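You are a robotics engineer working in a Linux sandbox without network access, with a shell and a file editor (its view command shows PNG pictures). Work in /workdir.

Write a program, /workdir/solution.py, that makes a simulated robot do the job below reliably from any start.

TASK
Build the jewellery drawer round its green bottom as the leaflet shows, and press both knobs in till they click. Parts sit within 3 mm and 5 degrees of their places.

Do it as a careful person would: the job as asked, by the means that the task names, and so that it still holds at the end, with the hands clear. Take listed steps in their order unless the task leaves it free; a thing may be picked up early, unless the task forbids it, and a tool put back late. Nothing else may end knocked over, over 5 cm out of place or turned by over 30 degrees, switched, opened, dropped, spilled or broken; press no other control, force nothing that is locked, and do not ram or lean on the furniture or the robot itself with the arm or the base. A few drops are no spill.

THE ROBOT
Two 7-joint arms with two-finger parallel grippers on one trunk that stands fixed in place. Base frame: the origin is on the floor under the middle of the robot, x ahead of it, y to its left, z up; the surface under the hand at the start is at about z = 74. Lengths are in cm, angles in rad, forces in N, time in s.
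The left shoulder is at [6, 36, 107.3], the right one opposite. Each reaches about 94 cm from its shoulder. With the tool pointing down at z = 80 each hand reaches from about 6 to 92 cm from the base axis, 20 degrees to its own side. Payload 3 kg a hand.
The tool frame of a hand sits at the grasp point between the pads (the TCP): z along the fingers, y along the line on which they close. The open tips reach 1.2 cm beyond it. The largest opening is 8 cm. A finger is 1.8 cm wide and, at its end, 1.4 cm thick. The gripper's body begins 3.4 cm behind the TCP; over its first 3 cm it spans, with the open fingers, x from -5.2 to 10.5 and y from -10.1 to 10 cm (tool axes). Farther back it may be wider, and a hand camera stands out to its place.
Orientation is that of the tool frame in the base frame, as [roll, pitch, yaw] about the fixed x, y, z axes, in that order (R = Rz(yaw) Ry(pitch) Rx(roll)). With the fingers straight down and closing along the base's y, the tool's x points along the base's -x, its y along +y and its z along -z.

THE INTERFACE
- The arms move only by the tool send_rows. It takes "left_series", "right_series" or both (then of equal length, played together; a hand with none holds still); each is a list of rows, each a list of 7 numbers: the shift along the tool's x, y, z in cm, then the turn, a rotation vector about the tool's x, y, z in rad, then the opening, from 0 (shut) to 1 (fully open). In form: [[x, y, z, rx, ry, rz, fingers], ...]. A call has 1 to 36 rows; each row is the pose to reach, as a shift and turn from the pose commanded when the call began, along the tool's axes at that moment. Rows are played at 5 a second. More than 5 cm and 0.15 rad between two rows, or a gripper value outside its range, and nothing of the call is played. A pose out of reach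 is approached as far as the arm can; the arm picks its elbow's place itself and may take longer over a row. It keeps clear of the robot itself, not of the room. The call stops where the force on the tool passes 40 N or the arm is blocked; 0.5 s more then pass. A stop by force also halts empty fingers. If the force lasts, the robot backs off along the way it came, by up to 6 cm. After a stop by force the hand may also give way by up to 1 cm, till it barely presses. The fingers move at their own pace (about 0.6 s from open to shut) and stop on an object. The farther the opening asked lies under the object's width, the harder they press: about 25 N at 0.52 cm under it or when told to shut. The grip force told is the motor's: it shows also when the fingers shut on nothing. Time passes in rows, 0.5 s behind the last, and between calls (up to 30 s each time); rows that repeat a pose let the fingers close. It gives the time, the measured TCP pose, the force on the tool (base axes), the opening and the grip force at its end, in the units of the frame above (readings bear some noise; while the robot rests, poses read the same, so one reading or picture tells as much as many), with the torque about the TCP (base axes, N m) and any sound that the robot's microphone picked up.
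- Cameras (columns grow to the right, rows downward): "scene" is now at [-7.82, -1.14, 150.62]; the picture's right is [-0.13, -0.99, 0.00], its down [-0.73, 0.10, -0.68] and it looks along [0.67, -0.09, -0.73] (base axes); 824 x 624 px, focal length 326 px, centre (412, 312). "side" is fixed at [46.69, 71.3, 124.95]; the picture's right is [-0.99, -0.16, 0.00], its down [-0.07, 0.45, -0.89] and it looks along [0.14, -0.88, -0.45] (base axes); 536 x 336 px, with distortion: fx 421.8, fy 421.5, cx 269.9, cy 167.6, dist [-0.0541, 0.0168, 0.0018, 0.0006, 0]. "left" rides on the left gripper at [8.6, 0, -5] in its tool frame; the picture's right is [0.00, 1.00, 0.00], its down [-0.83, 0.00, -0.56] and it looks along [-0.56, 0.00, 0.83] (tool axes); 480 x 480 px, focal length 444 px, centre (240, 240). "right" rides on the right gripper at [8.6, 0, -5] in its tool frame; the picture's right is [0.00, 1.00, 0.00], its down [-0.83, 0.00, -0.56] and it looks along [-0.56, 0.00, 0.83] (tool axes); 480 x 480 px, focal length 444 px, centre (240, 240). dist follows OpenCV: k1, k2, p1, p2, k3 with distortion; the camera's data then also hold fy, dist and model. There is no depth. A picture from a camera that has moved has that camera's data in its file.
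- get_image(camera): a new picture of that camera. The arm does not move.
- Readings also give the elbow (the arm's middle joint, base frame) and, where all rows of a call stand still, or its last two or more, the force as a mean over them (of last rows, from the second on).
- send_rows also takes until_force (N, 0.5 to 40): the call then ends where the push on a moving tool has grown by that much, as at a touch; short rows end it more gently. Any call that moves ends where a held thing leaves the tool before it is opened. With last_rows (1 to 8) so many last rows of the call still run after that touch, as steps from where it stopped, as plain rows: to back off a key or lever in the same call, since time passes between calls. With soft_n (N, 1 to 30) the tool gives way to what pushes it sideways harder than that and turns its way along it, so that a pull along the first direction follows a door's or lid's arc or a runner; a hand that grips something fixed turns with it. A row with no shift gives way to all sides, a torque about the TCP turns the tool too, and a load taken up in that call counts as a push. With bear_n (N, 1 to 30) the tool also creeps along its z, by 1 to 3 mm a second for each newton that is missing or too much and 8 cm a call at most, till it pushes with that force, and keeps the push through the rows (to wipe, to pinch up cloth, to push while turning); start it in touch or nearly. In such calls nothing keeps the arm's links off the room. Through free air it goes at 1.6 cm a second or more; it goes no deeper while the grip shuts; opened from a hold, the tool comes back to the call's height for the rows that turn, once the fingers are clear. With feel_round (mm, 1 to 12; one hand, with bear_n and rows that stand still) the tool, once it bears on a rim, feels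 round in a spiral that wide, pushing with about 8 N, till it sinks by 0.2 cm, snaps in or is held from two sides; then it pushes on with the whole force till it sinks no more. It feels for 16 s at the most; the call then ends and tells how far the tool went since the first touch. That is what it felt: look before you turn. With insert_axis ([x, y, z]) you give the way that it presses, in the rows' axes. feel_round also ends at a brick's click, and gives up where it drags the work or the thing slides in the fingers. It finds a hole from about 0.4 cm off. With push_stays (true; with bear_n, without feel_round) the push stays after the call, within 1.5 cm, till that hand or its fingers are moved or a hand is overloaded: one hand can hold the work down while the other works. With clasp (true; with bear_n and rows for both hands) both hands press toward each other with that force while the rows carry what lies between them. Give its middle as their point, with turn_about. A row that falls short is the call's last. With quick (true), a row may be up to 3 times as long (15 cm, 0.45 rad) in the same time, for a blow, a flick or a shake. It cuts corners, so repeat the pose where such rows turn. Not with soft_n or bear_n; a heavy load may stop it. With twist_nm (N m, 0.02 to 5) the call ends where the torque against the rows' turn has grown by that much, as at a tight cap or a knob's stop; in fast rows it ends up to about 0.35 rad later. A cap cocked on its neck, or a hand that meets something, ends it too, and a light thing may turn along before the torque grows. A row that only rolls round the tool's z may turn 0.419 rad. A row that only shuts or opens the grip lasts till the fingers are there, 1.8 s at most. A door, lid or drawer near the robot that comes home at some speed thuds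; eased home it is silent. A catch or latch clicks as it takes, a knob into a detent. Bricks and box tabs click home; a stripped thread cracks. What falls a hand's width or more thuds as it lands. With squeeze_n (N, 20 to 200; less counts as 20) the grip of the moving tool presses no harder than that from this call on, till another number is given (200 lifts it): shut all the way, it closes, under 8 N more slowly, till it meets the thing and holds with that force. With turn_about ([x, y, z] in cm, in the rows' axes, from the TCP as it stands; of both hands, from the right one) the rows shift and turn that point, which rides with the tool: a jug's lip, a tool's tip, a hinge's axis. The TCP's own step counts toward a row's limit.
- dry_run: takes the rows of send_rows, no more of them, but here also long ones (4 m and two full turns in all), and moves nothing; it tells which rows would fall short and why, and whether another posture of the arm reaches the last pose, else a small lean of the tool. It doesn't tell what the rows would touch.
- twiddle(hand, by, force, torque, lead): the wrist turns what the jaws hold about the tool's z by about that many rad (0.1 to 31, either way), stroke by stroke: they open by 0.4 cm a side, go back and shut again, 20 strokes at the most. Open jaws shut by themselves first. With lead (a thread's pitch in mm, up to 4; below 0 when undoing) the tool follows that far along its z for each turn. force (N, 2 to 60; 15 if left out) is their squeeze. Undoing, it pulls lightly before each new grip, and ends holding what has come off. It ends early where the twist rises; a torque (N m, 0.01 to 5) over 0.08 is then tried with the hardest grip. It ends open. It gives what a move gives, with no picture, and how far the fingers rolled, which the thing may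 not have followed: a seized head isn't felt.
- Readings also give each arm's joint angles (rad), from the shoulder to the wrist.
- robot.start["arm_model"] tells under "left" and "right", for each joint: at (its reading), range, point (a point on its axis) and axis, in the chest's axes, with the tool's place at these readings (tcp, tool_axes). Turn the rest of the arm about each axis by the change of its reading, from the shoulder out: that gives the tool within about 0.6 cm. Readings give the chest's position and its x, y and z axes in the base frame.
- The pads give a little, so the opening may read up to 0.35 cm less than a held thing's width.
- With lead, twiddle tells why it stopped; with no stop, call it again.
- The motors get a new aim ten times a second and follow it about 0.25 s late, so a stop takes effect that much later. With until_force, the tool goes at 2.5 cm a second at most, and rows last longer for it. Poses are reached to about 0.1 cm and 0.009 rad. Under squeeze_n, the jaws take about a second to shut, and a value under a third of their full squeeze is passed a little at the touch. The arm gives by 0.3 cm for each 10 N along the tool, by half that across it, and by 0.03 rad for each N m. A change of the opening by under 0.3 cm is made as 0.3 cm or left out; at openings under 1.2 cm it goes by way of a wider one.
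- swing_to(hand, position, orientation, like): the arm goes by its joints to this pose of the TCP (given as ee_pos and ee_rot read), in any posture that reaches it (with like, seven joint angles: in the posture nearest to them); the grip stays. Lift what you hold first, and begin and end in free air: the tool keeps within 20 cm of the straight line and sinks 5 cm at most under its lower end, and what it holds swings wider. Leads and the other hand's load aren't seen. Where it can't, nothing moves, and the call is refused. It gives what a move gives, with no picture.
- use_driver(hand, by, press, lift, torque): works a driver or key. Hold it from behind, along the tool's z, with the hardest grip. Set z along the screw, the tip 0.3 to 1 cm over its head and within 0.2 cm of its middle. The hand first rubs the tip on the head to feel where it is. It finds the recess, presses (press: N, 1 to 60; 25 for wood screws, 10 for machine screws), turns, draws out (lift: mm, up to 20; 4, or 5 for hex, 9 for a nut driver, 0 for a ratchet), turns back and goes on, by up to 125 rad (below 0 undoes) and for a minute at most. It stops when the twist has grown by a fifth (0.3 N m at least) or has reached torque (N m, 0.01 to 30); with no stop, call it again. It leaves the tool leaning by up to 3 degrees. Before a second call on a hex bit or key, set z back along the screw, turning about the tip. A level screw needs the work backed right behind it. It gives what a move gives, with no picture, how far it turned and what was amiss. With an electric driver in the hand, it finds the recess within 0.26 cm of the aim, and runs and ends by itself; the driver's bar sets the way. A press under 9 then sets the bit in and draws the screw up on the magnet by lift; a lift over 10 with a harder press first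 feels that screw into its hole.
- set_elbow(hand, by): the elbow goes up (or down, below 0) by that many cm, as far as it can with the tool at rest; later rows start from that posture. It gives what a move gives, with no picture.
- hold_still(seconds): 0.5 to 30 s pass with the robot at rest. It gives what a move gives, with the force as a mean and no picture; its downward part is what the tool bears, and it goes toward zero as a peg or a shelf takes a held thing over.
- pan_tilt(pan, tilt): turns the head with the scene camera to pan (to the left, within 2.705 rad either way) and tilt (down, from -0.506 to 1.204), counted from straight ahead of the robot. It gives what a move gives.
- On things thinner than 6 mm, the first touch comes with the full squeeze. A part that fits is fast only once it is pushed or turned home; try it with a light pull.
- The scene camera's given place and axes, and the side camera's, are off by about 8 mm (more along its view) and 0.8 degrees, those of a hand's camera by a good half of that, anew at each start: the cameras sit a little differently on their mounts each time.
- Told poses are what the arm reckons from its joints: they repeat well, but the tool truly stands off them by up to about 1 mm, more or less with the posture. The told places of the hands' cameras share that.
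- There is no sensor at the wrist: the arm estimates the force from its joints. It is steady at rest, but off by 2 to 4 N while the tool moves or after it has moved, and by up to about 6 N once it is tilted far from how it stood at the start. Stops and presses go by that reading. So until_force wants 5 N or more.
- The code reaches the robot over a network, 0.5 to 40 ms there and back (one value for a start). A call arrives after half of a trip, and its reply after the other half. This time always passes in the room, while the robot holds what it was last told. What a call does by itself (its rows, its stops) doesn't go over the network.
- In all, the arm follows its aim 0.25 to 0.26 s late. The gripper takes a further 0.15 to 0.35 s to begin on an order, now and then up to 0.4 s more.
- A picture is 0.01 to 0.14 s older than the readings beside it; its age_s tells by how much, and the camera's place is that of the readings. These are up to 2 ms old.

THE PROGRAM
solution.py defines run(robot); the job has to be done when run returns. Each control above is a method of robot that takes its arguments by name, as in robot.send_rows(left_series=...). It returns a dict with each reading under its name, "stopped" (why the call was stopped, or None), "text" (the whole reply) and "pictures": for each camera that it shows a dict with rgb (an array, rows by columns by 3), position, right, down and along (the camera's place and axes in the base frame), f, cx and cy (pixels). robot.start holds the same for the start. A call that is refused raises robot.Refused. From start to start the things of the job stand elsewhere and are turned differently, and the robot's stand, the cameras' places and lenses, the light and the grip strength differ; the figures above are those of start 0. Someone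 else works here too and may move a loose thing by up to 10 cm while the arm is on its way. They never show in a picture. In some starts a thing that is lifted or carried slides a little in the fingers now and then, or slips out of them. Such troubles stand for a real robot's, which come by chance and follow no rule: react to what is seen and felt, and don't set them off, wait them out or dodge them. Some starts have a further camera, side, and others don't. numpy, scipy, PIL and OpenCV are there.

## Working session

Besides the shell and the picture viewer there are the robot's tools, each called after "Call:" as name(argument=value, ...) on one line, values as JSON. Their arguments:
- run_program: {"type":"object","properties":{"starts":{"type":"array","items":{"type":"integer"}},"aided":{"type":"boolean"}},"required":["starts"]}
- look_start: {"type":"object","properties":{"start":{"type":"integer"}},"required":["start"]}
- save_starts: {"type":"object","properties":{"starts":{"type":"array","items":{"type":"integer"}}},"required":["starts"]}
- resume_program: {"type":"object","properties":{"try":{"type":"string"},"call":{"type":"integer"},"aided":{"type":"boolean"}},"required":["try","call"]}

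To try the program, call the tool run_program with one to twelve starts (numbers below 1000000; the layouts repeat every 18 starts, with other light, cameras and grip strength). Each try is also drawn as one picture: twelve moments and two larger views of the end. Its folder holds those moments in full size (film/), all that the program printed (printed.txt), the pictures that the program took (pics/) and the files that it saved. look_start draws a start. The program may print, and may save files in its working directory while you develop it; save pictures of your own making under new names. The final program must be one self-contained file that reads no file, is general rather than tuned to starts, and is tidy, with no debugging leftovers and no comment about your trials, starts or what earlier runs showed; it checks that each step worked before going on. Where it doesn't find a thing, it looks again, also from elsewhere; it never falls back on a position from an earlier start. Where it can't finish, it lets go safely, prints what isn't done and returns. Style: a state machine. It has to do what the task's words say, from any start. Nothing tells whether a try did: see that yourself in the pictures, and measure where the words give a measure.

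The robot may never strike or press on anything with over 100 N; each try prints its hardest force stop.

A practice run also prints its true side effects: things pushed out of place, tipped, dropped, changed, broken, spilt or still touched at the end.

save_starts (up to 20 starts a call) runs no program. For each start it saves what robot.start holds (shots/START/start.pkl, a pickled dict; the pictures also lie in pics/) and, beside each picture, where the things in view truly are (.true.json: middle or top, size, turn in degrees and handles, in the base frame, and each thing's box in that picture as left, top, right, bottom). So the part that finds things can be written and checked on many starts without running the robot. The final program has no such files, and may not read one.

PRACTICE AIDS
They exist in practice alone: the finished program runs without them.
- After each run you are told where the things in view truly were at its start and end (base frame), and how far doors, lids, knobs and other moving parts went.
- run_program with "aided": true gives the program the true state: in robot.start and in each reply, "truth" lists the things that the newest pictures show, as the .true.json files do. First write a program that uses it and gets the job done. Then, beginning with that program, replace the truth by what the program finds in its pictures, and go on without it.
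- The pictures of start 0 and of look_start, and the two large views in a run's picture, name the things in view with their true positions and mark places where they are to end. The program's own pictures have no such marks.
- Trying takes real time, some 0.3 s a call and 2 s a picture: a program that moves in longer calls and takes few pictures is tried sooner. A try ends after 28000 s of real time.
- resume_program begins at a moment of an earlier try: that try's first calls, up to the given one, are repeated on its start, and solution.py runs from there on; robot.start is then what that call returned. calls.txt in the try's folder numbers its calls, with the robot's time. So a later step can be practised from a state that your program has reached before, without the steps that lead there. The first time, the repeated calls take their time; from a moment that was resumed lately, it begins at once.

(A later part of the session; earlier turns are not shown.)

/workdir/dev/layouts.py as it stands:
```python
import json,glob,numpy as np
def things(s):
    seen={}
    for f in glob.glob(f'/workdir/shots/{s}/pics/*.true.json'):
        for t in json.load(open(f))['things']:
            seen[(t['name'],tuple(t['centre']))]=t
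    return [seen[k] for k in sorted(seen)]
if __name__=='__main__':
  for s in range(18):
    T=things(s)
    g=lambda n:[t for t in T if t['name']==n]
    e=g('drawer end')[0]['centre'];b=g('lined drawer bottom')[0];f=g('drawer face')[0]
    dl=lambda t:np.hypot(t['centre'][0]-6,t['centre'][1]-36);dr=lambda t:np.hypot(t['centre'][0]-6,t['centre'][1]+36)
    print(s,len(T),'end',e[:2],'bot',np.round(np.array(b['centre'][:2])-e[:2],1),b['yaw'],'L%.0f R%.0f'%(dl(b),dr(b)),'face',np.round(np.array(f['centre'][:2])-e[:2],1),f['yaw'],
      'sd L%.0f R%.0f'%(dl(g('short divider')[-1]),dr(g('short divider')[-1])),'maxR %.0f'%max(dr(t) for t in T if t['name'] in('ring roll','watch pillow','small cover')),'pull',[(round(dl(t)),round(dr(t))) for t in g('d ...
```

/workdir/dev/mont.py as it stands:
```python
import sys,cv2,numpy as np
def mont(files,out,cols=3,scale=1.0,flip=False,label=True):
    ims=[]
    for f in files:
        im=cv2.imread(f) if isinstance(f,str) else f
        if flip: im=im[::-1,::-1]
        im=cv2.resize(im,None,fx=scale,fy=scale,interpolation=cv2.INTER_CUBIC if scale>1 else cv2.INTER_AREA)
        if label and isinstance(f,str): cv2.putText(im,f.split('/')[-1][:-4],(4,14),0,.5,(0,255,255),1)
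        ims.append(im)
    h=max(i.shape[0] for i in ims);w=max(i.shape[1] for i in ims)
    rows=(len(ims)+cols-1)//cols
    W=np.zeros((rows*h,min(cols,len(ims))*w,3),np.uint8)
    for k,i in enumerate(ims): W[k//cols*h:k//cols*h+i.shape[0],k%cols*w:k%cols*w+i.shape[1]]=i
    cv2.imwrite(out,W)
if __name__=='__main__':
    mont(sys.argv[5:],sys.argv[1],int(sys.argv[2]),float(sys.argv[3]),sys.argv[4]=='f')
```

```bash
cd /workdir && cat dev/p5_job.py
```

```text
# ---------------------------------------------------------------------------------------- the job

class Job:
    """The state machine. Each state is a method that returns the next state."""

    TRIES = 7

    def __init__(self, robot):
        self.arms = [Arm(robot, "left"), Arm(robot, "right")]
        self.fixed, self.loose, self.built = [], [], {}
        self.mat = self.site = self.move = self.missing = None
        self.held = self.held_bias = None
        self.clicked = set()
        self.troubles = collections.Counter()
        self.given_up = set()

    @property
    def scene(self):
        return [*self.fixed, *self.loose, *self.built.values()]

    @property
    def step(self):
        """The first step of the leaflet that is still to be done."""
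        return next((step for step in STEPS if step.name not in self.built and step.name not in self.given_up), None)

    def others(self, thing):
        return [other for other in self.scene if other is not thing]

    def run(self):
        state = self.survey
        while state:
            try:
                state = state()
            except Trouble as trouble:
                state = self.recover(state, trouble)

    # -- getting about

    def use(self, arm):
        """Makes an arm the working one, with the other out of the way."""
        if arm is not self.arms[0]:
            self.park()
            self.arms.reverse()
        return arm

    def park(self):
        self.travel(self.arms[0].rest)

    def travel(self, goal, **options):
        arm, load, scene = self.arms[0], None, self.scene
        if self.held is not None:
            load, scene = carry(self.held, self.move.thing.shape.skin), self.others(self.move.thing)
        route = plan_route(arm, goal, scene, load)
        if apart(arm.aim, route[0])[0] > 0.1:
            arm.go(route[0], stride=1.5, dwell=0)
        low = apart(route[-2], goal)[0] > 0.1
        arm.go(*route[1:-1], stride=3.0 if load is not None else 4.0, dwell=0 if low else 2, **options)
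        if low:
            arm.go(goal, stride=1.2, dwell=2)

    def views_of(self, target, distance, count):
        """Pictures of a point from some sides, by the working arm if it gets there."""
        for arm in list(self.arms):
            poses = vantages(arm, target, distance, self.scene, count)
            if poses:
                self.use(arm).opening = 8.0
                views = []
                for pose in poses:
                    self.travel(pose)
                    views.append(arm.look())
                return views
        raise Trouble("no camera gets a view of the place")

    def overview(self):
        """Pictures of the whole table by both hands, from above everything that stands on it."""
        views = []
        for arm in self.arms:
            arm.opening = 8.0
            arm.go(shift(z=max(105 - arm.pose[2, 3], 0)) @ arm.aim, arm.rest)
        for arm in self.arms:
            for x, y, distance, yaw, slant in (
                    (45, 33, 39.5, 0, 0), (62, 33, 39.5, 0, 0.1), (82, 33, 42, 0, 0.42), (80, 10, 42.5, 0, 0.46),
                    (62, 10, 40, 0, 0.15), (45, 10, 39.5, 0, 0), (56, 8, 41, -1.3, 0.2), (64, 5, 44, -2.4, 0.5),
                    (72, 15, 44, -0.6, 0.55), (66, 28, 42, 1.0, 0.3)):
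                arm.go(arm.aiming((x, y * arm.side, TABLE), distance, yaw * arm.side, slant), dwell=2)
                views.append(arm.look())
            arm.go(arm.rest)
        return views

    # -- states: finding things

    def survey(self):
        views = self.overview()
        for arm in self.arms:
            own = [view for view in views if view.arm is arm]
            arm.mount = mean_pose([inverse(view.tool) @ view.told for view in own])
            calibrate(arm, own)
        self.take_stock(Finder(views))
        return self.make_room

    def take_stock(self, finder):
        found, racks = [], []
        for kinds, count, stance in KIT:
            left = list(kinds)
            for _ in range(count):
                thing, merit = finder.find(left, stance, found + racks)
                if merit < 0.2:
                    raise Trouble(f"a {left[0]} is not in sight")
                found.append(thing)
                if len(left) > 1:
                    left.remove(thing.kind)
            for members, height in RACKS:
                if kinds[0] == members[-1]:
                    racks.append(rack_under([thing for thing in found if thing.kind in members], height))
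        self.mat = finder.mat
        self.fixed = racks + [thing for thing in found if thing.kind in ("leaflet", "stand")]
        self.loose = [thing for thing in found if thing.kind in HOLDS]
        bottom = next(thing for thing in found if thing.kind == "bottom")
        if bottom.pose[0, 1] < 0:
            bottom.pose = bottom.pose @ spin(Z, np.pi)
        self.built = {"bottom": bottom}

    def search(self):
        """Looks for the missing thing round its last place, then all over the table."""
        thing = self.missing
        for wide in (False, True):
            views = self.overview() if wide else self.views_of([*thing.middle[:2], TABLE], 36, 3)
            finder = Finder(views, self.mat)
            matches = [finder.find([thing.kind], stance, self.others(thing)) for stance in stances(thing.kind)]
            match, merit = max(matches, key=lambda pair: pair[1])
            if merit > 0.28:
                if thing.kind == "bottom" and match.pose[0, 1] < 0:
                    match.pose = match.pose @ spin(Z, np.pi)
                thing.pose, self.missing = match.pose, None
                print(f"found the {thing.kind} again")
                return self.plan if "face" in self.built else self.make_room
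        raise Trouble(f"the {thing.kind} is not in sight")

    def track(self, thing, views, place, support=0.5):
        """Measures a resting thing anew; if it is not there, it is missing."""
        fit = Fit([thing], views, resting(place, min(2.5 * place / thing.shape.size.max(), 0.15), 0.08), self.scene)
        if fit.support < support or not has_colour(thing, views, self.scene):
            fit.undo()
            self.missing = thing
            raise Trouble(f"the {thing.kind} is not where it was")

    # -- states: the bottom

    def make_room(self):
        bottom = self.built["bottom"]
        self.site = plan_site(bottom, [thing for thing in self.loose if not racked(thing)], self.fixed, self.arms)
        for thing in in_the_way([thing for thing in self.loose if not racked(thing)], bottom.pose, self.site):
            self.move = self.plan_aside(thing, lambda moved: True)
            return self.pick
        return self.slide_bottom

    def slide_bottom(self):
        """Slides the bottom to the site under the fingertips: by its ends to turn it, else by its middle."""
        bottom = self.built["bottom"]
        spread = 0.3
        for _ in range(10):
            self.track(bottom, self.views_of(bottom.middle, 30, 1), spread)
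            distance, turn = apart(bottom.pose, self.site)[0], wrap(yaw_of(self.site) - yaw_of(bottom.pose))
            if distance < 0.7 and abs(turn) < 0.05:
                break
            spots = [(u, 0, 0.5) for u in ((-7, 7) if abs(turn) > 0.05 else (0,))]
            spot = max(spots, key=lambda p: abs((carry(self.site, p) - carry(bottom.pose, p)) @ bottom.pose[:3, 1]))
            start, way = carry(bottom.pose, spot), (carry(self.site, spot) - carry(bottom.pose, spot)) * [1, 1, 0]
            way *= min(1, (4 if spot[0] else 10) / norm(way))
            turn = way @ bottom.pose[:3, 1] / spot[0] / 2.2 if spot[0] else 0.0
            arm, tool = self.plan_touch(start, 3.0, way)
            self.use(arm).opening = 3.0
            self.travel(shift(z=1.2) @ tool)
            if not arm.feel(shift(z=-0.6) @ tool, 6):
                raise Trouble("the fingers did not meet the bottom")
            arm.move(shift(z=-0.35) @ arm.aim, stride=0.2)
            arm.move(nudged(arm.aim, np.r_[way, turn * Z], arm.aim[:3, 3]), stride=0.4)
            arm.go(shift(z=1.5) @ arm.aim, stride=0.4)
            bottom.pose = nudged(bottom.pose, np.r_[way, turn * Z], start)
            spread = 0.7
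        self.site = bottom.pose
        self.inspect()
        return self.plan

    def plan_touch(self, point, opening, way=(0, 0, 0), but=None):
        """An arm and a tool pose that put the fingertips on a point and take them some way on."""
        options = []
        for arm, turn, lean in itertools.product(self.arms, np.arange(-6, 6) * np.pi / 6, (0, -0.2, -0.4)):
            yaw = yaw_of(self.built["bottom"].pose) + turn
            tool = pose_of(point + 0.65 * abs(lean) * Z) @ spin(Z, yaw) @ spin(Y, lean) @ DOWN @ shift(z=-1.2)
            if min(arm.slack(tool), arm.slack(pose_of(way) @ tool)) > 0.5:
                swing = abs(arm.bearings(tool)[0] - arm.bearings(arm.aim)[0])
                options.append((0.2 * swing + 8 * abs(lean) + (arm is not self.arms[0]), arm, tool))
        scene = self.others(but)
        for _, arm, tool in sorted(options, key=lambda option: option[0]):
            if all(hand_room(pose_of(np.multiply(way, t) + 0.2 * Z) @ tool, opening, scene) >= 0 for t in (0, 0.5, 1)):
                return arm, tool
        raise Trouble("the fingertips cannot get at the place")

    # -- states: one part after another

    def seats(self, step):
        count = LIKE_TURNED.get(step.kind, 1)
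        dodge = self.built["bottom"].pose[:3, :2] @ step.dodge
        return [Seat(lambda turn=turn: guided_pose(step, self.built) @ spin(Z, turn), list(self.built.values()),
                     step.entry, step.release, dodge, step) for turn in np.arange(count) * 2 * np.pi / count]

    def stand_seats(self, lean):
        """The holes of the stand, for a knob that comes leaning toward the upright hand."""
        stand = next(thing for thing in self.fixed if thing.kind == "stand")
        seats = []
        for x, turn in itertools.product((-2.5, 2.5), np.arange(12) * np.pi / 6):
            hole = shift(x, 0, 0.55) @ spin(Z, turn)
            askew = shift(z=0.45) @ spin(Y, lean) @ shift(z=-0.45)
            if room(carry(stand.pose @ hole, [[0, 0, 1.4]]), self.loose) > 1:
                seats.append(Seat(lambda pose=hole @ askew: stand.pose @ pose, [stand], 0.7, 0.28, rests=inverse(askew)))
        return seats

    def plan_onward(self, thing, step):
        """The move that takes a thing into the drawer, or a lying knob into the stand, or None."""
        scene = self.others(thing)
        if upright(thing):
            return plan_move(thing, upright_grips(thing, [step.hold]), self.seats(step), self.arms, scene)
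        for leans, askew in (((0.85, 0.75), 0.1), ((-0.5,), 0.12), ((0.65, -0.4), 0.22)):
            move = plan_move(thing, lying_grips(leans), self.stand_seats(askew), self.arms, scene)
            if move:
                return move
        return None

    def plan_aside(self, thing, suits):
        """The move that lays a thing on a free spot that suits."""
        grips = list(upright_grips(thing) if upright(thing) else lying_grips((0, -1e-3, 0.3, -0.3, 0.6)))
        scene = self.others(thing)
        grips = [grip for grip in grips if free_opening(thing, grip, scene)
                 and max(arm.slack(thing.pose @ grip.tool) for arm in self.arms) > 0]
        if not grips:
            raise Trouble(f"the fingers cannot get at the {thing.kind}")
        drawer = [Thing("drawer", pose, DRAWER) for pose in (self.site, self.built["bottom"].pose)]
        flat = shift(z=TABLE - carry(thing.pose, thing.shape.corners)[:, 2].min()) @ thing.pose
        spots = np.mgrid[36:84:2.0, -48:48:2.0, TABLE:TABLE + 1].reshape(3, -1).T
        spots = spots[(self.mat.distance(spots) < -3.5) & np.all([other.distance(spots + 0.3 * Z) > 3 for other in scene + drawer], axis=0)]
        elbow_room = np.array([min(7, room(spot[None] + 0.3 * Z, scene + drawer)) for spot in spots])
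        nearest = np.min([norm(spots[:, :2] - arm.shoulder[:2]) for arm in self.arms], axis=0)
        order = 0.15 * norm(spots - thing.middle) - elbow_room + 0.5 * np.maximum(nearest - 64, 0)
        for spot, turn in itertools.product(spots[order.argsort()[:150]], np.array([0, 1, -1, 2, -2, 3, -3, 4]) * np.pi / 4):
            pose = nudged(flat, np.r_[(spot - thing.middle) * [1, 1, 0], turn * Z], thing.middle)
            skin = carry(pose, thing.shape.skin)
            if room(skin, scene + drawer) > 1.5 and self.mat.distance(skin).max() < -1:
                before, thing.pose = thing.pose, pose
                good = suits(thing)
                thing.pose = before
                move = good and plan_move(thing, grips, [Seat(lambda pose=pose: pose)], self.arms, scene)
                if move:
                    return move
        raise Trouble(f"there is no free spot for the {thing.kind}")

    def plan(self):
        step = self.step
        if step is None:
            return self.finish
        things = sorted((thing for thing in self.loose if thing.kind == step.kind),
                        key=lambda thing: (not upright(thing), norm(thing.middle - self.site[:3, 3])))
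        self.move = next(filter(None, (self.plan_onward(thing, step) for thing in things)), None)
        self.move = self.move or self.plan_aside(things[0], lambda moved: self.plan_onward(moved, step))
        return self.pick

    def pick(self):
        thing, grip = self.move.thing, self.move.grip
        arm = self.use(self.move.arm)
        arm.opening = 8.0
        planned = thing.pose
        self.travel(thing.pose @ grip.tool @ shift(z=-9))
        views = [arm.look()]
        self.track(thing, views, 0.25)
        if norm(thing.pose[:3, 3] - planned[:3, 3]) > 0.5:
            return self.plan if "face" in self.built else self.make_room
        arm.opening = grip.opening
        arm.go(thing.pose @ grip.tool @ shift(z=-3.2), stride=1.2, dwell=3)
        self.track(thing, [views[0], arm.look()], 0.08)
        tool = thing.pose @ grip.tool
        arm.settle(tool @ shift(z=-2.2), np.zeros((1, 3)))
        if arm.feel(tool, 8, 0.3):
            arm.go(arm.aim @ shift(z=-3), stride=1)
            raise Trouble(f"the fingers met something on the way to the {thing.kind}")
        arm.grip(0, squeeze_n=60 if thing.shape.size.max() > 10 else 25)
        if not -0.4 < arm.gap - grip.width < 0.2:
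            gap = arm.gap
            arm.grip(grip.opening)
            self.missing = thing
            raise Trouble(f"the fingers closed to {gap:.1f} cm, not on the {thing.kind}")
        self.gauge_grip(arm.look())
        arm.go(shift(z=1.2) @ arm.aim, stride=0.3, dwell=0)
        return self.place

    def gauge_grip(self, view):
        """Measures how a thing that still rests sits in the fingers."""
        thing, grip = self.move.thing, self.move.grip
        off = inverse(view.tool) @ thing.pose @ grip.tool
        thing.pose = view.tool @ pose_of(off[:3, 3] * [1, 0, 1], turn_of(off) * Y) @ inverse(grip.tool)
        Fit([thing], [view], freedom((0.08, 0.04, 0.05), (0.002, 0.003, 0.002), view.tool), self.scene)
        self.held = inverse(view.tool) @ thing.pose
        self.held_bias = np.eye(4)
        self.held_bias = inverse(self.held_now(view, self.scene)) @ self.held

    def held_now(self, view, scene):
        """The pose in the fingers as one picture has it."""
        thing = self.move.thing
        fits = []
        for slide in (0.1, 0.45):
            probe = Thing(thing.kind, view.tool @ self.held)
            turn = min(slide * 1.5 / thing.shape.size.max() + 0.01, 0.2)
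            spread = freedom((slide, 0.02, slide), (0.002, turn, 0.002), view.tool)
            fits.append(Fit([probe], [view], spread, [other for other in scene if other is not thing]))
        fit = max(fits, key=lambda fit: fit.support + 0.08 * (fit is fits[0]))
        return inverse(view.tool) @ fit.things[0].pose @ self.held_bias

    def sight_in(self, views):
        """Measures the held thing and the seat's anchors in the newest picture and those before."""
        thing, seat, view = self.move.thing, self.move.seat, views[-1]
        now = self.held_now(view, self.scene)
        corners = thing.shape.corners
        slip = norm(carry(now, corners) - carry(self.held, corners)).max()
        if slip > 0.1 + 0.008 * thing.shape.size.max():
            print(f"the {thing.kind} has slid {slip:.2f} cm in the fingers")
            self.held = now
        if seat.anchors:
            for seen in views:
                seen.load = Thing(thing.kind, seen.tool @ self.held)
            fit = Fit(seat.anchors, views, resting(0.12, 0.004, 0.07), self.others(thing))
            if fit.support < 0.35:
                fit.undo()
                raise Trouble("the place for the part is not where it was")

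    def seat_tool(self, height, offset=(0, 0, 0)):
        """The tool's pose with the held thing at a height over its seat."""
        seat = self.move.seat
        low = max(seat.release + 0.1, seat.entry - 1.6) if seat.entry > 1 else 0.05
        dodge = np.multiply(seat.dodge, np.clip((height - low) / max(seat.entry - 0.4 - low, 0.1), 0, 1))
        return pose_of(height * Z + dodge + offset) @ seat.locate() @ inverse(self.held)

    def place(self):
        thing, seat, arm = self.move.thing, self.move.seat, self.move.arm
        self.travel(self.seat_tool(seat.entry + 5))
        views = [arm.look()]
        self.sight_in(views)
        corners = carry(self.held, thing.shape.bounds.corners)
        reach = 0.07
        for u, v in ((0, 0), (0, 0), (1, 0), (-1, 0), (0, 1), (0, -1), (1, 1), (-1, -1), (1, -1), (-1, 1)):
            offset = seat.locate()[:3, :2] @ [reach * u, reach * v] * [1, 1, 0]
            arm.go(self.seat_tool(seat.entry + 0.9, offset), stride=0.8, dwell=2)
            views = [views[0], arm.look()]
            self.sight_in(views)
            arm.settle(self.seat_tool(seat.entry + 0.4, offset), corners)
            height = self.lower(offset)
            if height < seat.release + 0.18:
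                return self.let_go
            print(f"the {thing.kind} stopped {height:.2f} cm over its seat")
            arm.go(shift(z=seat.entry + 0.6 - height) @ arm.aim, stride=0.4, dwell=0)
        raise Trouble(f"the {thing.kind} does not go in")

    def lower(self, offset):
        """Lowers the held thing till it is seated or stopped; gives its height over the seat."""
        seat, arm = self.move.seat, self.move.arm
        last = seat.release or -0.4
        heights = np.linspace(seat.entry + 0.4, last, 2 + int((seat.entry - last) / 0.9))
        for height in heights[1:]:
            arm.trim()
            if arm.feel(self.seat_tool(height, offset)):
                break
        return arm.pose[2, 3] - self.seat_tool(0)[2, 3]

    def let_go(self):
        thing, seat, arm = self.move.thing, self.move.seat, self.move.arm
        thing.pose = seat.locate() @ seat.rests
        self.held = None
        arm.grip(self.move.grip.width + 0.5)
        arm.go(shift(z=2.5) @ arm.aim, stride=0.5, dwell=0)
        if seat.step is None:
            return self.plan if "face" in self.built else self.make_room
        self.loose.remove(thing)
        self.built[seat.step.name] = thing
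        if seat.step.press:
            self.press(seat.step)
        return self.check

    def press(self, step):
        """Presses a part home with the shut fingertips."""
        thing = self.built[step.name]
        top = carry(guided_pose(step, self.built), [0, 0, thing.shape.high[2]])
        arm, tool = self.plan_touch(top, 0.0, but=thing)
        self.use(arm).grip(0, squeeze_n=20)
        self.travel(shift(z=step.release + 1.0) @ tool)
        arm.feel(shift(z=-0.6) @ tool, 6)
        heard = arm.reply["text"]
        arm.feel(shift(z=-1.5) @ tool, step.press - 6, 0.1)
        if "click" in heard + arm.reply["text"]:
            self.clicked.add(step.name)
        print("press", step.name, arm.pose[2, 3] - tool[2, 3], arm.force, step.name in self.clicked)
        arm.go(shift(z=2) @ tool, stride=0.5, dwell=0)

    def inspect(self, newest=None):
        """Measures the drawer as a whole and then each of its parts."""
        parts = list(self.built.values())
        views = self.views_of(self.built["bottom"].middle + 2 * Z, 27, 2)
        Fit([part for part in parts if part is not newest], views, resting(0.2, 0.012, 0.08), self.scene)
        supports = {}
        for name, part in self.built.items():
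            size = part.shape.size.max()
            if part is newest:
                spread = freedom((0.12, 0.12, 0.2), (0.1 / size, 0.1 / size, 0.2 / size))
            elif name == "bottom" and "end" in self.built:
                continue
            else:
                spread = resting(0.05 if "end" in self.built else 0.12, 0.1 / size, 0.03)
            supports[name] = Fit([part], views, spread, self.scene).support
        return supports

    def check(self):
        step = self.move.seat.step
        thing = self.built[step.name]
        supports = self.inspect(thing)
        frame = self.built["bottom"].pose
        off = inverse(frame @ PLACES[step.name]) @ drawer_frame(step.name, thing, frame) @ PLACES[step.name]
        print(f"{step.name}: off {off[:3, 3].round(2)} turned {yaw_of(off):.3f} tilt {thing.pose[2, :2].round(3)}",
              f"support {supports[step.name]:.2f}")
        return self.plan

    # -- states: trouble and the end

    def recover(self, state, trouble):
        print(f"{state.__name__}: {trouble}")
        name = self.step.name if self.step else "end"
        self.troubles[name] += 1
        if self.troubles[name] > self.TRIES or state == self.finish:
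            return None
        if self.held is not None:
            return None
        if not self.built:
            return self.survey
        if self.missing:
            return self.search
        return self.plan if "face" in self.built else self.make_room

    def finish(self):
        self.park()
        return None


def mean_pose(poses):
    poses = np.array(poses)
    return pose_of(poses[:, :3, 3].mean(0), Rotation.from_matrix(poses[:, :3, :3]).mean().as_rotvec())


def rack_under(things, height):
    """The rack in which some things stand side by side."""
    frame = level(things[0].pose)
    frame[2, 3] = TABLE
    corners = np.vstack([carry(inverse(frame) @ thing.pose, thing.shape.corners) for thing in things])
    (x0, y0, _), (x1, y1, _) = corners.min(0) - 0.9, corners.max(0) + 0.9
    return Thing("rack", frame, Shape([box((x0, x1), (y0, y1), (0, height))]))


def racked(thing):
    return any(thing.kind in members for members, _ in RACKS)


def stances(kind):
    if kind == "knob":
        return [LYING]
    return [STANDING, RACKED] if any(kind in members for members, _ in RACKS) else [STANDING]


def has_colour(thing, views, scene):
    return True


def run(robot):
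    Job(robot).run()
```

```bash
cd /workdir && cat dev/p2_vision.py dev/off.py tmp/t6.py
```

```text
# ----------------------------------------------------------------------------------------- vision

COLOURS = {  # ranges of redness, blueness and brightness
    "mat": ((-0.06, 0.06), (-0.03, 0.04), (-0.8, 0.5)),
    "green": ((-0.2, 0.05), (-0.22, -0.11), (-0.8, 0.05)),
    "wood": ((0.2, 0.43), (-0.27, -0.08), (0.54, 1.2)),
    "tan": ((0.35, 0.44), (-0.3, -0.23), (0.25, 0.55)),
    "brown": ((0.48, 0.62), (-0.25, -0.12), (-0.35, 0.2)),
    "orange": ((0.56, 0.71), (-0.44, -0.3), (-0.05, 0.42)),
    "red": ((0.6, 1.3), (0.0, 0.18), (-0.7, 0.35)),
    "white": ((0.18, 0.36), (-0.1, 0.04), (0.0, 1.1)),
    "black": ((0.1, 0.5), (-0.18, 0.15), (-3.0, -0.75)),
}


def sample(image, pixels):
    """The image's values at an array of pixel positions."""
    flat = np.asarray(pixels, np.float32).reshape(-1, 2)
    padded = np.vstack([flat, np.zeros((-len(flat) % 1024, 2), np.float32)]).reshape(-1, 1024, 2)
    values = cv2.remap(image, padded, None, cv2.INTER_LINEAR, borderMode=cv2.BORDER_REPLICATE)
    return values.reshape(-1, *image.shape[2:])[:len(flat)].reshape(*pixels.shape[:-1], *image.shape[2:])


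class View:
    """A picture of a hand camera, with the place that it was taken from."""

    def __init__(self, picture, arm):
        self.arm, self.tool, self.told = arm, arm.pose, told_pose(picture)
        self.rgb = np.ascontiguousarray(picture["rgb"], np.uint8)
        self.focal = picture["f"]
        self.centre = np.array([picture["cx"], picture["cy"]]) - 0.5
        self.fingers = Thing("fingers", arm.pose, Shape(make_fingers(arm.gap)))
        self.load = self.fingers

    @property
    def camera(self):
        return self.told @ self.arm.correction

    def smooth(self):
        return cv2.GaussianBlur(self.rgb.astype(np.float32), (0, 0), 0.7)

    def project(self, points):
        """Pixel positions and depths of points."""
        local = carry(inverse(self.camera), points)
        depth = np.maximum(local[..., 2], 1e-3)
        return self.centre + self.focal * local[..., :2] / depth[..., None], depth

    def shows(self, pixels, margin=3):
        return ((pixels > margin) & (pixels < np.array(self.rgb.shape[1::-1]) - 1 - margin)).all(-1)

    def clear(self):
        """Mask of the pixels that the fingers leave free."""
        mask = np.ones(self.rgb.shape[:2], np.uint8)
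        for solid in self.fingers.shape.solids:
            pixels = self.project(carry(self.tool, solid.corners))[0]
            cv2.fillConvexPoly(mask, cv2.convexHull(pixels.astype(np.int32)), 0)
        return cv2.erode(mask, np.ones((25, 25), np.uint8))

    def hues(self):
        """Redness, blueness and brightness of each pixel, as logarithms relative to the mat."""
        colours = np.log(self.smooth + 4)
        red, green, blue = colours.transpose(2, 0, 1)
        mat = (green - red > 0.14) & (blue - red > 0.14) & (green - blue < 0.12) & (self.clear > 0)
        if mat.sum() > 8000:
            self.arm.mat = np.median(colours[mat], axis=0)
        colours = colours - self.arm.mat.astype(np.float32)
        return colours @ np.array([[1, -1, 0], [0, -1, 1], [1 / 3] * 3], np.float32).T

    def likeness(self, colour):
        """How well each pixel fits a colour, from 0 to 1."""
        low, high = np.array(COLOURS[colour], np.float32).T
        beyond = np.maximum(np.maximum(low - self.hues, self.hues - high), 0) / np.float32([0.05, 0.03, 0.08])
        burnt_out = (self.smooth[..., 1] > 238) & (high[2] > 1)
        return np.maximum(np.exp(-0.5 * (beyond * beyond).sum(-1)), burnt_out)

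    def outline(self, things, scene):
        """The edge points of things that show here, their tangents, and which lie on a silhouette."""
        eye = self.camera[:3, 3]
        found = []
        for thing in things:
            edges = thing.shape.edges @ thing.pose[:3, :3].T
            point, tangent, first, second, bevel1, bevel2 = edges.transpose(1, 0, 2)
            point = point + thing.pose[:3, 3]
            sight = unit(eye - point)
            front1, front2 = (first * sight).sum(1), (second * sight).sum(1)
            rim = (front1 > 0) != (front2 > 0)
            crease = (front1 > 0) & (front2 > 0) & ((first * second).sum(1) < 0.8)
            share = np.where(rim, (front1 > 0) == (front1 + front2 > 0), 0.5)[:, None]
            inset = point - share * bevel1 - (1 - share) * bevel2
            keep = (rim | crease) & self.shows(self.project(point)[0]) & (abs((tangent * sight).sum(1)) < 0.97)
            found.append(np.hstack([point, inset, tangent, rim[:, None]])[keep])
        found = np.vstack(found)
        for other in {*things, *scene, self.fingers, self.load}:
            back = inverse(other.pose)
            found = found[~other.shape.hides(carry(back, found[:, :3]), carry(back, eye))]
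        return found[:, 3:6], found[:, 6:9], found[:, 9] > 0

    def profiles(self, points, tangents, radius):
        """Edge strength across the edge points, from -radius to radius pixels; the points' motion.

        The motion is the vector whose product with a point's shift gives its shift in the profile.
        """
        pixels, depth = self.project(points)
        along = unit(self.project(points + 0.01 * tangents)[0] - pixels)
        across = along[:, ::-1] * [1, -1]
        offsets = np.arange(-radius - 1, radius + 2)
        grid = (pixels[:, None, None] + across[:, None, None] * offsets[:, None, None]
                + along[:, None, None] * np.array([-2.0, 0.0, 2.0])[:, None])
        colours = sample(self.smooth, grid).mean(2)
        slope = norm(colours[:, 2:] - colours[:, :-2])
        contrast = slope / (20 + norm(colours[:, 1:-1]))
        local = np.c_[across, -(across * (pixels - self.centre)).sum(1) / self.focal]
        return slope, contrast, (local * (self.focal / depth)[:, None]) @ self.camera[:3, :3].T


def freedom(shifts, turns, axes=np.eye(4)):
    """The spread of a pose as six twists: two loose shifts and a loose turn, then the tight ones.

    shifts and turns are standard deviations along and about the x, y and z of the given axes.
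    """
    twists = np.kron(np.eye(2), axes[:3, :3]) * np.r_[shifts, turns]
    by_shift, by_turn = np.argsort(shifts)[::-1], 3 + np.argsort(turns)[::-1]
    return twists[:, [*by_shift[:2], by_turn[0], by_shift[2], *by_turn[1:]]]


def resting(place, yaw, height=0.06):
    """The freedom of a thing that stands on a level surface."""
    return freedom((place, place, min(height, 0.9 * place)), (min(0.002, yaw / 2),) * 2 + (yaw,))


class Fit:
    """Moves a rigid group of things till its edges lie on those in the views."""

    CONTRAST = 0.05

    def __init__(self, things, views, spread, scene=()):
        self.things, self.views, self.spread, self.scene = things, views, spread, scene
        self.start = [thing.pose for thing in things]
        self.centre = np.mean([thing.middle for thing in things], axis=0)
        self.amounts = np.zeros(6)
        self.support = self.count = self.matched = 0
        self.certainty = np.eye(6)
        self.set(self.amounts)
        if self.count >= 12:
            self.set(self.search())
            for width in (2.5, 1.6, 1.2, 1.0):
                self.set(self.refine(width), trace=False)

    def set(self, amounts, trace=True):
        before = self.things[0].pose
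        self.amounts = amounts
        for thing, start in zip(self.things, self.start):
            thing.pose = nudged(start, self.spread @ amounts, self.centre)
        if trace:
            self.traces = [(view, *view.outline(self.things, self.scene)) for view in self.views]
            self.traces = [trace for trace in self.traces if len(trace[1])]
            self.count = sum(len(trace[1]) for trace in self.traces)
        else:
            step = self.things[0].pose @ inverse(before)
            self.traces = [(view, carry(step, points), tangents @ step[:3, :3].T, rim)
                           for view, points, tangents, rim in self.traces]

    def gradient(self, points, motion):
        centre = self.centre + (self.spread @ self.amounts)[:3]
        return np.c_[motion, np.cross(points - centre, motion)] @ self.spread

    def search(self):
        """Tries a grid over the three loose freedoms."""
        thin = max(1, self.count // 500)
        traces = [(view, points[::thin], tangents[::thin]) for view, points, tangents, _ in self.traces]
        slopes = np.vstack([self.gradient(points, view.profiles(points, tangents, 1)[2])[:, :3]
                            for view, points, tangents in traces])
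        ranges = 2.5 * np.percentile(abs(slopes), 95, axis=0)
        steps = np.clip(np.ceil(ranges / 1.5), 1, 9).astype(int)
        radius = int(min(ranges.sum() + 4, 120))
        contrast = np.vstack([view.profiles(points, tangents, radius)[1] for view, points, tangents in traces])
        peaks = np.where(contrast >= ndimage.maximum_filter1d(contrast, 3),
                         contrast / (contrast + 2 * self.CONTRAST), 0)
        blur = max(1.2, 0.5 * (ranges / steps).max())
        reach = np.arange(-int(2.5 * blur), int(2.5 * blur) + 1)
        merit = np.max([np.roll(peaks, k, 1) * np.exp(-0.5 * (k / blur) ** 2) for k in reach], axis=0)
        grid = np.array(list(itertools.product(*[np.linspace(-2.5, 2.5, 2 * n + 1) for n in steps])))
        columns = np.clip(np.rint(grid @ slopes.T).astype(int) + radius, 0, 2 * radius)
        scores = merit[np.arange(len(merit)), columns].mean(1) - 0.002 * (grid ** 2).sum(1)
        return np.r_[grid[scores.argmax()], 0, 0, 0]

    def refine(self, width):
        """One robust least-squares step on the edges that lie within some widths."""
        normal, target = np.eye(6), -self.amounts
        hits = []
        for view, points, tangents, _ in self.traces:
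            slope, contrast, motion = view.profiles(points, tangents, 10)
            blur = np.maximum(norm(motion) / 30, 1.0)
            scale = np.minimum(width * blur, 4.0)
            peak = (slope[:, 1:-1] >= slope[:, :-2]) & (slope[:, 1:-1] > slope[:, 2:])
            nearness = np.exp(-0.5 * (np.arange(-9, 10) / scale[:, None]) ** 2)
            best = 1 + (peak * np.sqrt(contrast[:, 1:-1]) * nearness).argmax(1)
            rows = np.arange(len(best))
            before, top, after = (slope[rows, best + k] for k in (-1, 0, 1))
            offset = best - 10 + np.clip(0.5 * (after - before) / np.maximum(2 * top - before - after, 1e-6), -1, 1)
            strength = contrast[rows, best] ** 2 / (contrast[rows, best] ** 2 + self.CONTRAST ** 2)
            hit = strength * np.exp(-0.5 * (offset / scale) ** 2)
            weight = hit / (6 * (0.4 ** 2 + (0.012 * norm(motion)) ** 2))
            gradient = self.gradient(points, motion)
            normal = normal + gradient.T @ (gradient * weight[:, None])
            target = target + gradient.T @ (offset * weight)
            hits.append(hit)
        if not hits:
            return self.amounts
        self.hits = hits
        self.matched = np.concatenate(hits).sum()
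        self.support = self.matched / self.count
        self.certainty = normal
        return self.amounts + np.linalg.solve(normal, target)

    def undo(self):
        for thing, start in zip(self.things, self.start):
            thing.pose = start


def calibrate(arm, views):
    """Finds how the camera truly sits on the hand, from features that the views share."""
    sift, matcher = cv2.SIFT_create(nfeatures=900, contrastThreshold=0.015), cv2.BFMatcher()
    features = []
    for view in views:
        spots, marks = sift.detectAndCompute(cv2.cvtColor(view.rgb, cv2.COLOR_RGB2GRAY), view.clear)
        pixels = np.array([spot.pt for spot in spots]).reshape(-1, 2) - 0.25
        features.append((np.c_[(pixels - view.centre) / view.focal, np.ones(len(spots))], marks))
    pairs = []
    for i, j in itertools.combinations(range(len(views)), 2):
        if min(len(features[i][0]), len(features[j][0])) > 2:
            pairs += [(i, j, *features[i][0][best.queryIdx], *features[j][0][best.trainIdx])
                      for best, next_best in matcher.knnMatch(features[i][1], features[j][1], k=2)
                      if best.distance < 0.72 * next_best.distance]
    if len(pairs) < 60:
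        raise Trouble(f"the {arm.name} camera shows too little to be calibrated")
    pairs = np.array(pairs)
    first, second = pairs[:, :2].astype(int).T
    told = np.array([view.told for view in views])

    def misses(values, scale):
        cameras = told @ pose_of(values[:3], values[3:] / 50)
        ray1 = np.einsum("nij,nj->ni", cameras[first, :3, :3], pairs[:, 2:5])
        ray2 = np.einsum("nij,nj->ni", cameras[second, :3, :3], pairs[:, 5:8])
        base = unit(cameras[first, :3, 3] - cameras[second, :3, 3])
        plane1, plane2 = np.cross(base, ray1), np.cross(base, ray2)
        miss = views[0].focal * (plane1 * ray2).sum(1) / np.hypot(norm(plane1), norm(plane2))
        return np.r_[miss / np.hypot(miss, scale), 0.3 * values]

    values = np.zeros(6)
    for scale in (10, 4, 1.5, 0.8):
        values = least_squares(misses, values, args=(scale,)).x
    arm.correction = pose_of(values[:3], values[3:] / 50)


class Finder:
    """Looks for things in a set of views, by their colour seen from above and then by their edges."""

    CORNER, CELL, CELLS = np.array([22.0, -62.0]), 0.25, (360, 496)

    def __init__(self, views, mat=None):
        self.views, self.layers, self.likenesses = views, {}, {}
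        self.mat = self.find_mat() if mat is None else mat

    def layer(self, colour, height):
        """A map of how much a level plane shows a colour, averaged over the views."""
        height = round(height * 3) / 3
        if (colour, height) not in self.layers:
            cells = np.indices(self.CELLS).transpose(1, 2, 0) * self.CELL + self.CORNER
            points = np.dstack([cells, np.full(self.CELLS, height)]).astype(np.float32)
            if colour not in self.likenesses:
                self.likenesses = {colour: [np.dstack([view.likeness(colour) * view.clear, view.clear])
                                            for view in self.views]}
            total = np.zeros((*self.CELLS, 2), np.float32)
            for view, likeness in zip(self.views, self.likenesses[colour]):
                pixels = view.project(points)[0].astype(np.float32)
                steepness = unit(view.camera[:3, 3] - points)[..., 2:]
                total += cv2.remap(likeness, pixels, None, cv2.INTER_LINEAR) * steepness ** 4
            self.layers[colour, height] = total[..., 0] / np.maximum(total[..., 1], 0.05)
        return self.layers[colour, height]

    def find_mat(self):
        """The outline of the work mat, as a flat solid."""
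        labels, count = ndimage.label(ndimage.binary_opening(self.layer("mat", TABLE) > 0.6, iterations=3))
        if not count:
            raise Trouble("the work mat is not in sight")
        cells = np.argwhere(labels == 1 + np.bincount(labels.ravel())[1:].argmax())
        outline = cv2.boxPoints(cv2.minAreaRect(np.float32(cells * self.CELL + self.CORNER)))
        return loft((outline, 0), (outline, 2 * TABLE))

    def guesses(self, shape, stance, scene, count):
        """The best poses by colour alone, with their scores; the stance tells the way up and the height."""
        tops, rings, centre = top_view(shape, stance)
        level = np.median(tops[:, 2])
        pitch = 1 if np.ptp(tops[:, :2], axis=0).min() < 3 else 2
        seeds = cv2.blur(self.layer(shape.colour, level), (3, 3)) > 0.25
        cells = np.argwhere(seeds[::pitch, ::pitch]) * pitch
        places = np.c_[cells * self.CELL + self.CORNER, np.full(len(cells), level - 0.15)]
        free = self.mat.distance(places) < (3.5 if shape.size.max() < 30 else -10)
        for thing in scene:
            free &= thing.distance(places) > 0
        cells, places = cells[free], places[free]
        yaws = np.arange(0, 2 * np.pi, np.clip(0.3 / norm(tops[:, :2]).max(), 0.025, 0.3))
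        scores = np.zeros((len(yaws), len(cells)), np.float32)
        for points, weight in ((tops, 1 / len(tops)), (rings, -1 / len(rings))):
            for x, y, z in points:
                layer = np.pad(self.layer(shape.colour, z), 100)
                offsets = complex(x, y) * np.exp(1j * yaws) / self.CELL + (100 + 100j)
                flat = np.rint(offsets.real).astype(int) * layer.shape[1] + np.rint(offsets.imag).astype(int)
                scores += weight * layer.ravel()[flat[:, None] + cells @ [layer.shape[1], 1]]
        best, guesses = scores.max(0), []
        while len(guesses) < count and best.max(initial=0) > 0.15:
            k = best.argmax()
            pose = shift(*places[k, :2]) @ spin(Z, yaws[scores[:, k].argmax()]) @ shift(*-centre) @ stance
            guesses.append((best[k], pose))
            best[shape.distance(carry(inverse(pose), places)) < 0.6] = 0
        return guesses

    def find(self, kinds, stance, scene):
        """The best match for any of the kinds, which share one outline, and how sure it is."""
        best, merit = None, 0
        for score, pose in self.guesses(SHAPES[kinds[0]], stance, scene, 3):
            if score > merit:
                under = [*carry(pose, SHAPES[kinds[0]].middle)[:2], TABLE + 0.25]
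                if any(other.kind == "bottom" and other.distance(under) < 0 for other in scene):
                    pose = shift(z=0.5) @ pose
                thing, support = best_turn(kinds, pose, self.views, scene)
                if score * support > merit and all(thing.overlap(other) < 0.3 for other in scene):
                    best, merit = thing, score * support
        return best, merit


def top_view(shape, stance):
    """Points on a shape's coloured top and in a ring round it, about their centre; that centre."""
    solids = [solid.moved(stance) for solid in shape.painted]
    corners = np.vstack([solid.corners[:, :2] for solid in solids])
    low, high = corners.min(0), corners.max(0)
    grid = np.mgrid[low[0] - 1:high[0] + 1:0.11, low[1] - 1:high[1] + 1:0.11].reshape(2, -1).T
    spans = [solid.span(np.c_[grid, np.zeros(len(grid))], Z) for solid in solids]
    heights = np.max([np.where(leave > enter, leave, 0) for enter, leave in spans], axis=0)
    tops = np.c_[grid, heights][heights > 0]
    gaps, nearest = cKDTree(tops[:, :2]).query(grid, distance_upper_bound=0.7)
    around = (gaps > 0.3) & (gaps < 0.7)
    centre, chooser, chosen = (low + high) / 2, np.random.default_rng(0), []
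    rings = np.c_[grid[around], tops[nearest[around], 2]]
    for points in (tops, rings[shape.distance(carry(inverse(stance), rings)) > 0]):
        points = points - [*centre, 0]
        odds = 0.1 + (norm(points[:, :2]) / norm(points[:, :2]).max()) ** 8
        chosen.append(chooser.choice(points, 70, p=odds / odds.sum()))
    return *chosen, centre


def best_turn(kinds, pose, views, scene):
    """Fits the kinds at the turns that look alike; gives the best thing and its edges' support."""
    turns = {"face": 2, "end": 2, "left side": 2, "right side": 2, "pull": 9, "knob": 9}.get(kinds[0], 1)
    fits = []
    for kind, k in itertools.product(kinds, range(turns)):
        shape = SHAPES[kind]
        thing = Thing(kind, nudged(pose, np.r_[0, 0, 0, 2 * np.pi * k / turns * Z], carry(pose, shape.middle)))
        spread = resting(0.2, min(0.5 / shape.size.max(), 0.2), 0.1)
        length = thing.pose[:3, shape.size.argmax()] * [1, 1, 0]
        if norm(length) > 0.5:
            spread[:3, :2] = np.c_[unit(length) * max(0.2, shape.size.max() / 40), np.cross(Z, unit(length)) * 0.2]
        fits.append(Fit([thing], views, spread, scene))
    best = max(fits, key=lambda fit: fit.support)
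    return best.things[0], best.support

import sys,pickle,glob,time,json
import numpy as np,cv2
sys.path.insert(0,'/workdir/dev')
from mont import mont
import layouts
src=''.join(open(f).read() for f in sorted(glob.glob('/workdir/dev/p[0-9]*.py')))
exec(compile(src,'all','exec'))
open('/workdir/tmp/all.py','w').write(src)
np.set_printoptions(precision=3,suppress=True,linewidth=160)
class FA:
    def __init__(s,n): s.name=n;s.correction=np.eye(4);s.mat=np.log([87,116,117])
def mkview(d,arm):
    t=d['tool']
    if isinstance(t,tuple): T=np.eye(4);T[:3,:3]=t[1];T[:3,3]=t[0];t=T
    arm.pose=t;arm.gap=d.get('gap',8);return View(d,arm)
def survey(s,cal=True):
    f=glob.glob(f'/workdir/runs/*_start{s}/survey.pkl')[0]
    arms={n:FA(n) for n in('left','right')}
    V=[mkview(d,arms[d['hand']]) for d in pickle.load(open(f,'rb'))]
    if cal:
        c=f'/workdir/tmp/cal{s}.pkl'
        try:
            for n,m in pickle.load(open(c,'rb')).items(): arms[n].correction=m
        except FileNotFoundError:
            for a in arms.values(): calibrate(a,[v for v in V if v.arm is a])
            pickle.dump({n:a.correction for n,a in arms.items()},open(c,'wb'))
    return V,arms
STARTS=[0,19,20,22,24,25,28,29,31,33]
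def truth(s):
    K={'lined drawer bottom':'bottom','drawer face':'face','drawer end':'end','ring roll':'roll','watch pillow':'pillow','small cover':'cover','drawer pull':'pull'}
    T=layouts.things(s%18);out=[]
    ys=max(t['centre'][1] for t in T if t['name']=='drawer side')
    for t in T:
        k=K.get(t['name'],t['name'])
        if k=='drawer side': k='left side' if t['centre'][1]==ys else 'right side'
        if k in SHAPES: out.append(Thing(k,shift(*t['centre'][:2],t['foot_top_z'][0])@spin(Z,np.radians(t['yaw']))))
    e=[t for t in out if t.kind=='end'][0].pose[:3,3]
    out.append(Thing('stand',shift(e[0]+15.8,e[1]-29,74)@spin(Z,np.pi/2)))
    return out
def overlay(v,things,scene=(),k=2,crop=True,pad=25,gain=1.):
    P,T,r=v.outline(things,scene);px=v.project(P)[0]
    im=(255*(v.rgb[...,::-1]/255.)**(1/gain)).astype(np.uint8)
    x0=y0=0
    if crop and len(px):
        x0,y0=np.maximum(px.min(0)-pad,0).astype(int);x1,y1=(px.max(0)+pad).astype(int);im=im[y0:y1,x0:x1]
        if crop is not True: k=crop/max(im.shape[:2])
    im=cv2.resize(im,None,fx=k,fy=k,interpolation=cv2.INTER_CUBIC)
    for p,q in zip(px,r): cv2.circle(im,tuple(np.rint(((p-[x0,y0]+.5)*k-.5)*8).astype(int)),7,(0,255,255) if q else (255,0,255),-1,cv2.LINE_AA,3)
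    return im
A3={n:FA(n) for n in('left','right')}
for n,x in pickle.load(open('/workdir/dev/cal3.pkl','rb')).items(): A3[n].correction=pose_of(x[:3],x[3:6])
def v3(name,hand=None):
    d=pickle.load(open(glob.glob(f'/workdir/runs/00[3456]_start3/{name}.pkl')[0],'rb'));return mkview(d,A3[d.get('hand',hand)])
exec(open('/workdir/dev/off.py').read())
class Rb: pass
def mkjob(s):
    r=Rb();r.start=pickle.load(open(f'/workdir/shots/{s%18}/start.pkl','rb'));J=Job(r)
    c=f'tmp/stock{s}.pkl'
    try: J.fixed,J.loose,J.built,J.mat=pickle.load(open(c,'rb'))
    except FileNotFoundError:
        V,arms=survey(s);J.take_stock(Finder(V));pickle.dump((J.fixed,J.loose,J.built,J.mat),open(c,'wb'))
    for a in J.arms: a.aim=a.rest
    return J
def tele(J):
    m=J.move;lean=np.degrees(np.arccos(-(m.thing.pose@m.grip.tool)[2,2]))
    m.thing.pose=m.seat.locate()@m.seat.rests;J.arms.sort(key=lambda a:a is not m.arm)
    if m.seat.step: J.loose.remove(m.thing);J.built[m.seat.step.name]=m.thing
    return m.arm.name[0].upper()+('' if m.seat.step else '*' if not m.seat.anchors else '+')+m.thing.kind[:6].strip()+('%.0f'%lean if lean>2 else '')
if __name__=='__main__':
  for s in map(int,sys.argv[1:]):
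    J=mkjob(s);t=time.time();L=[]
    try:
        while J.make_room()==J.pick and len(L)<8: L.append(tele(J))
        b=J.built['bottom'];L.append('SITE %s %.0f->%.0f'%((J.site[:2,3]-b.pose[:2,3]).round(),np.degrees(yaw_of(b.pose)),np.degrees(yaw_of(J.site))));b.pose=J.site
        while J.plan()==J.pick and len(L)<40: L.append(tele(J))
    except Trouble as e: L.append('TROUBLE '+str(e))
    print(s,'%.0fs'%(time.time()-t),*L,flush=True)
```

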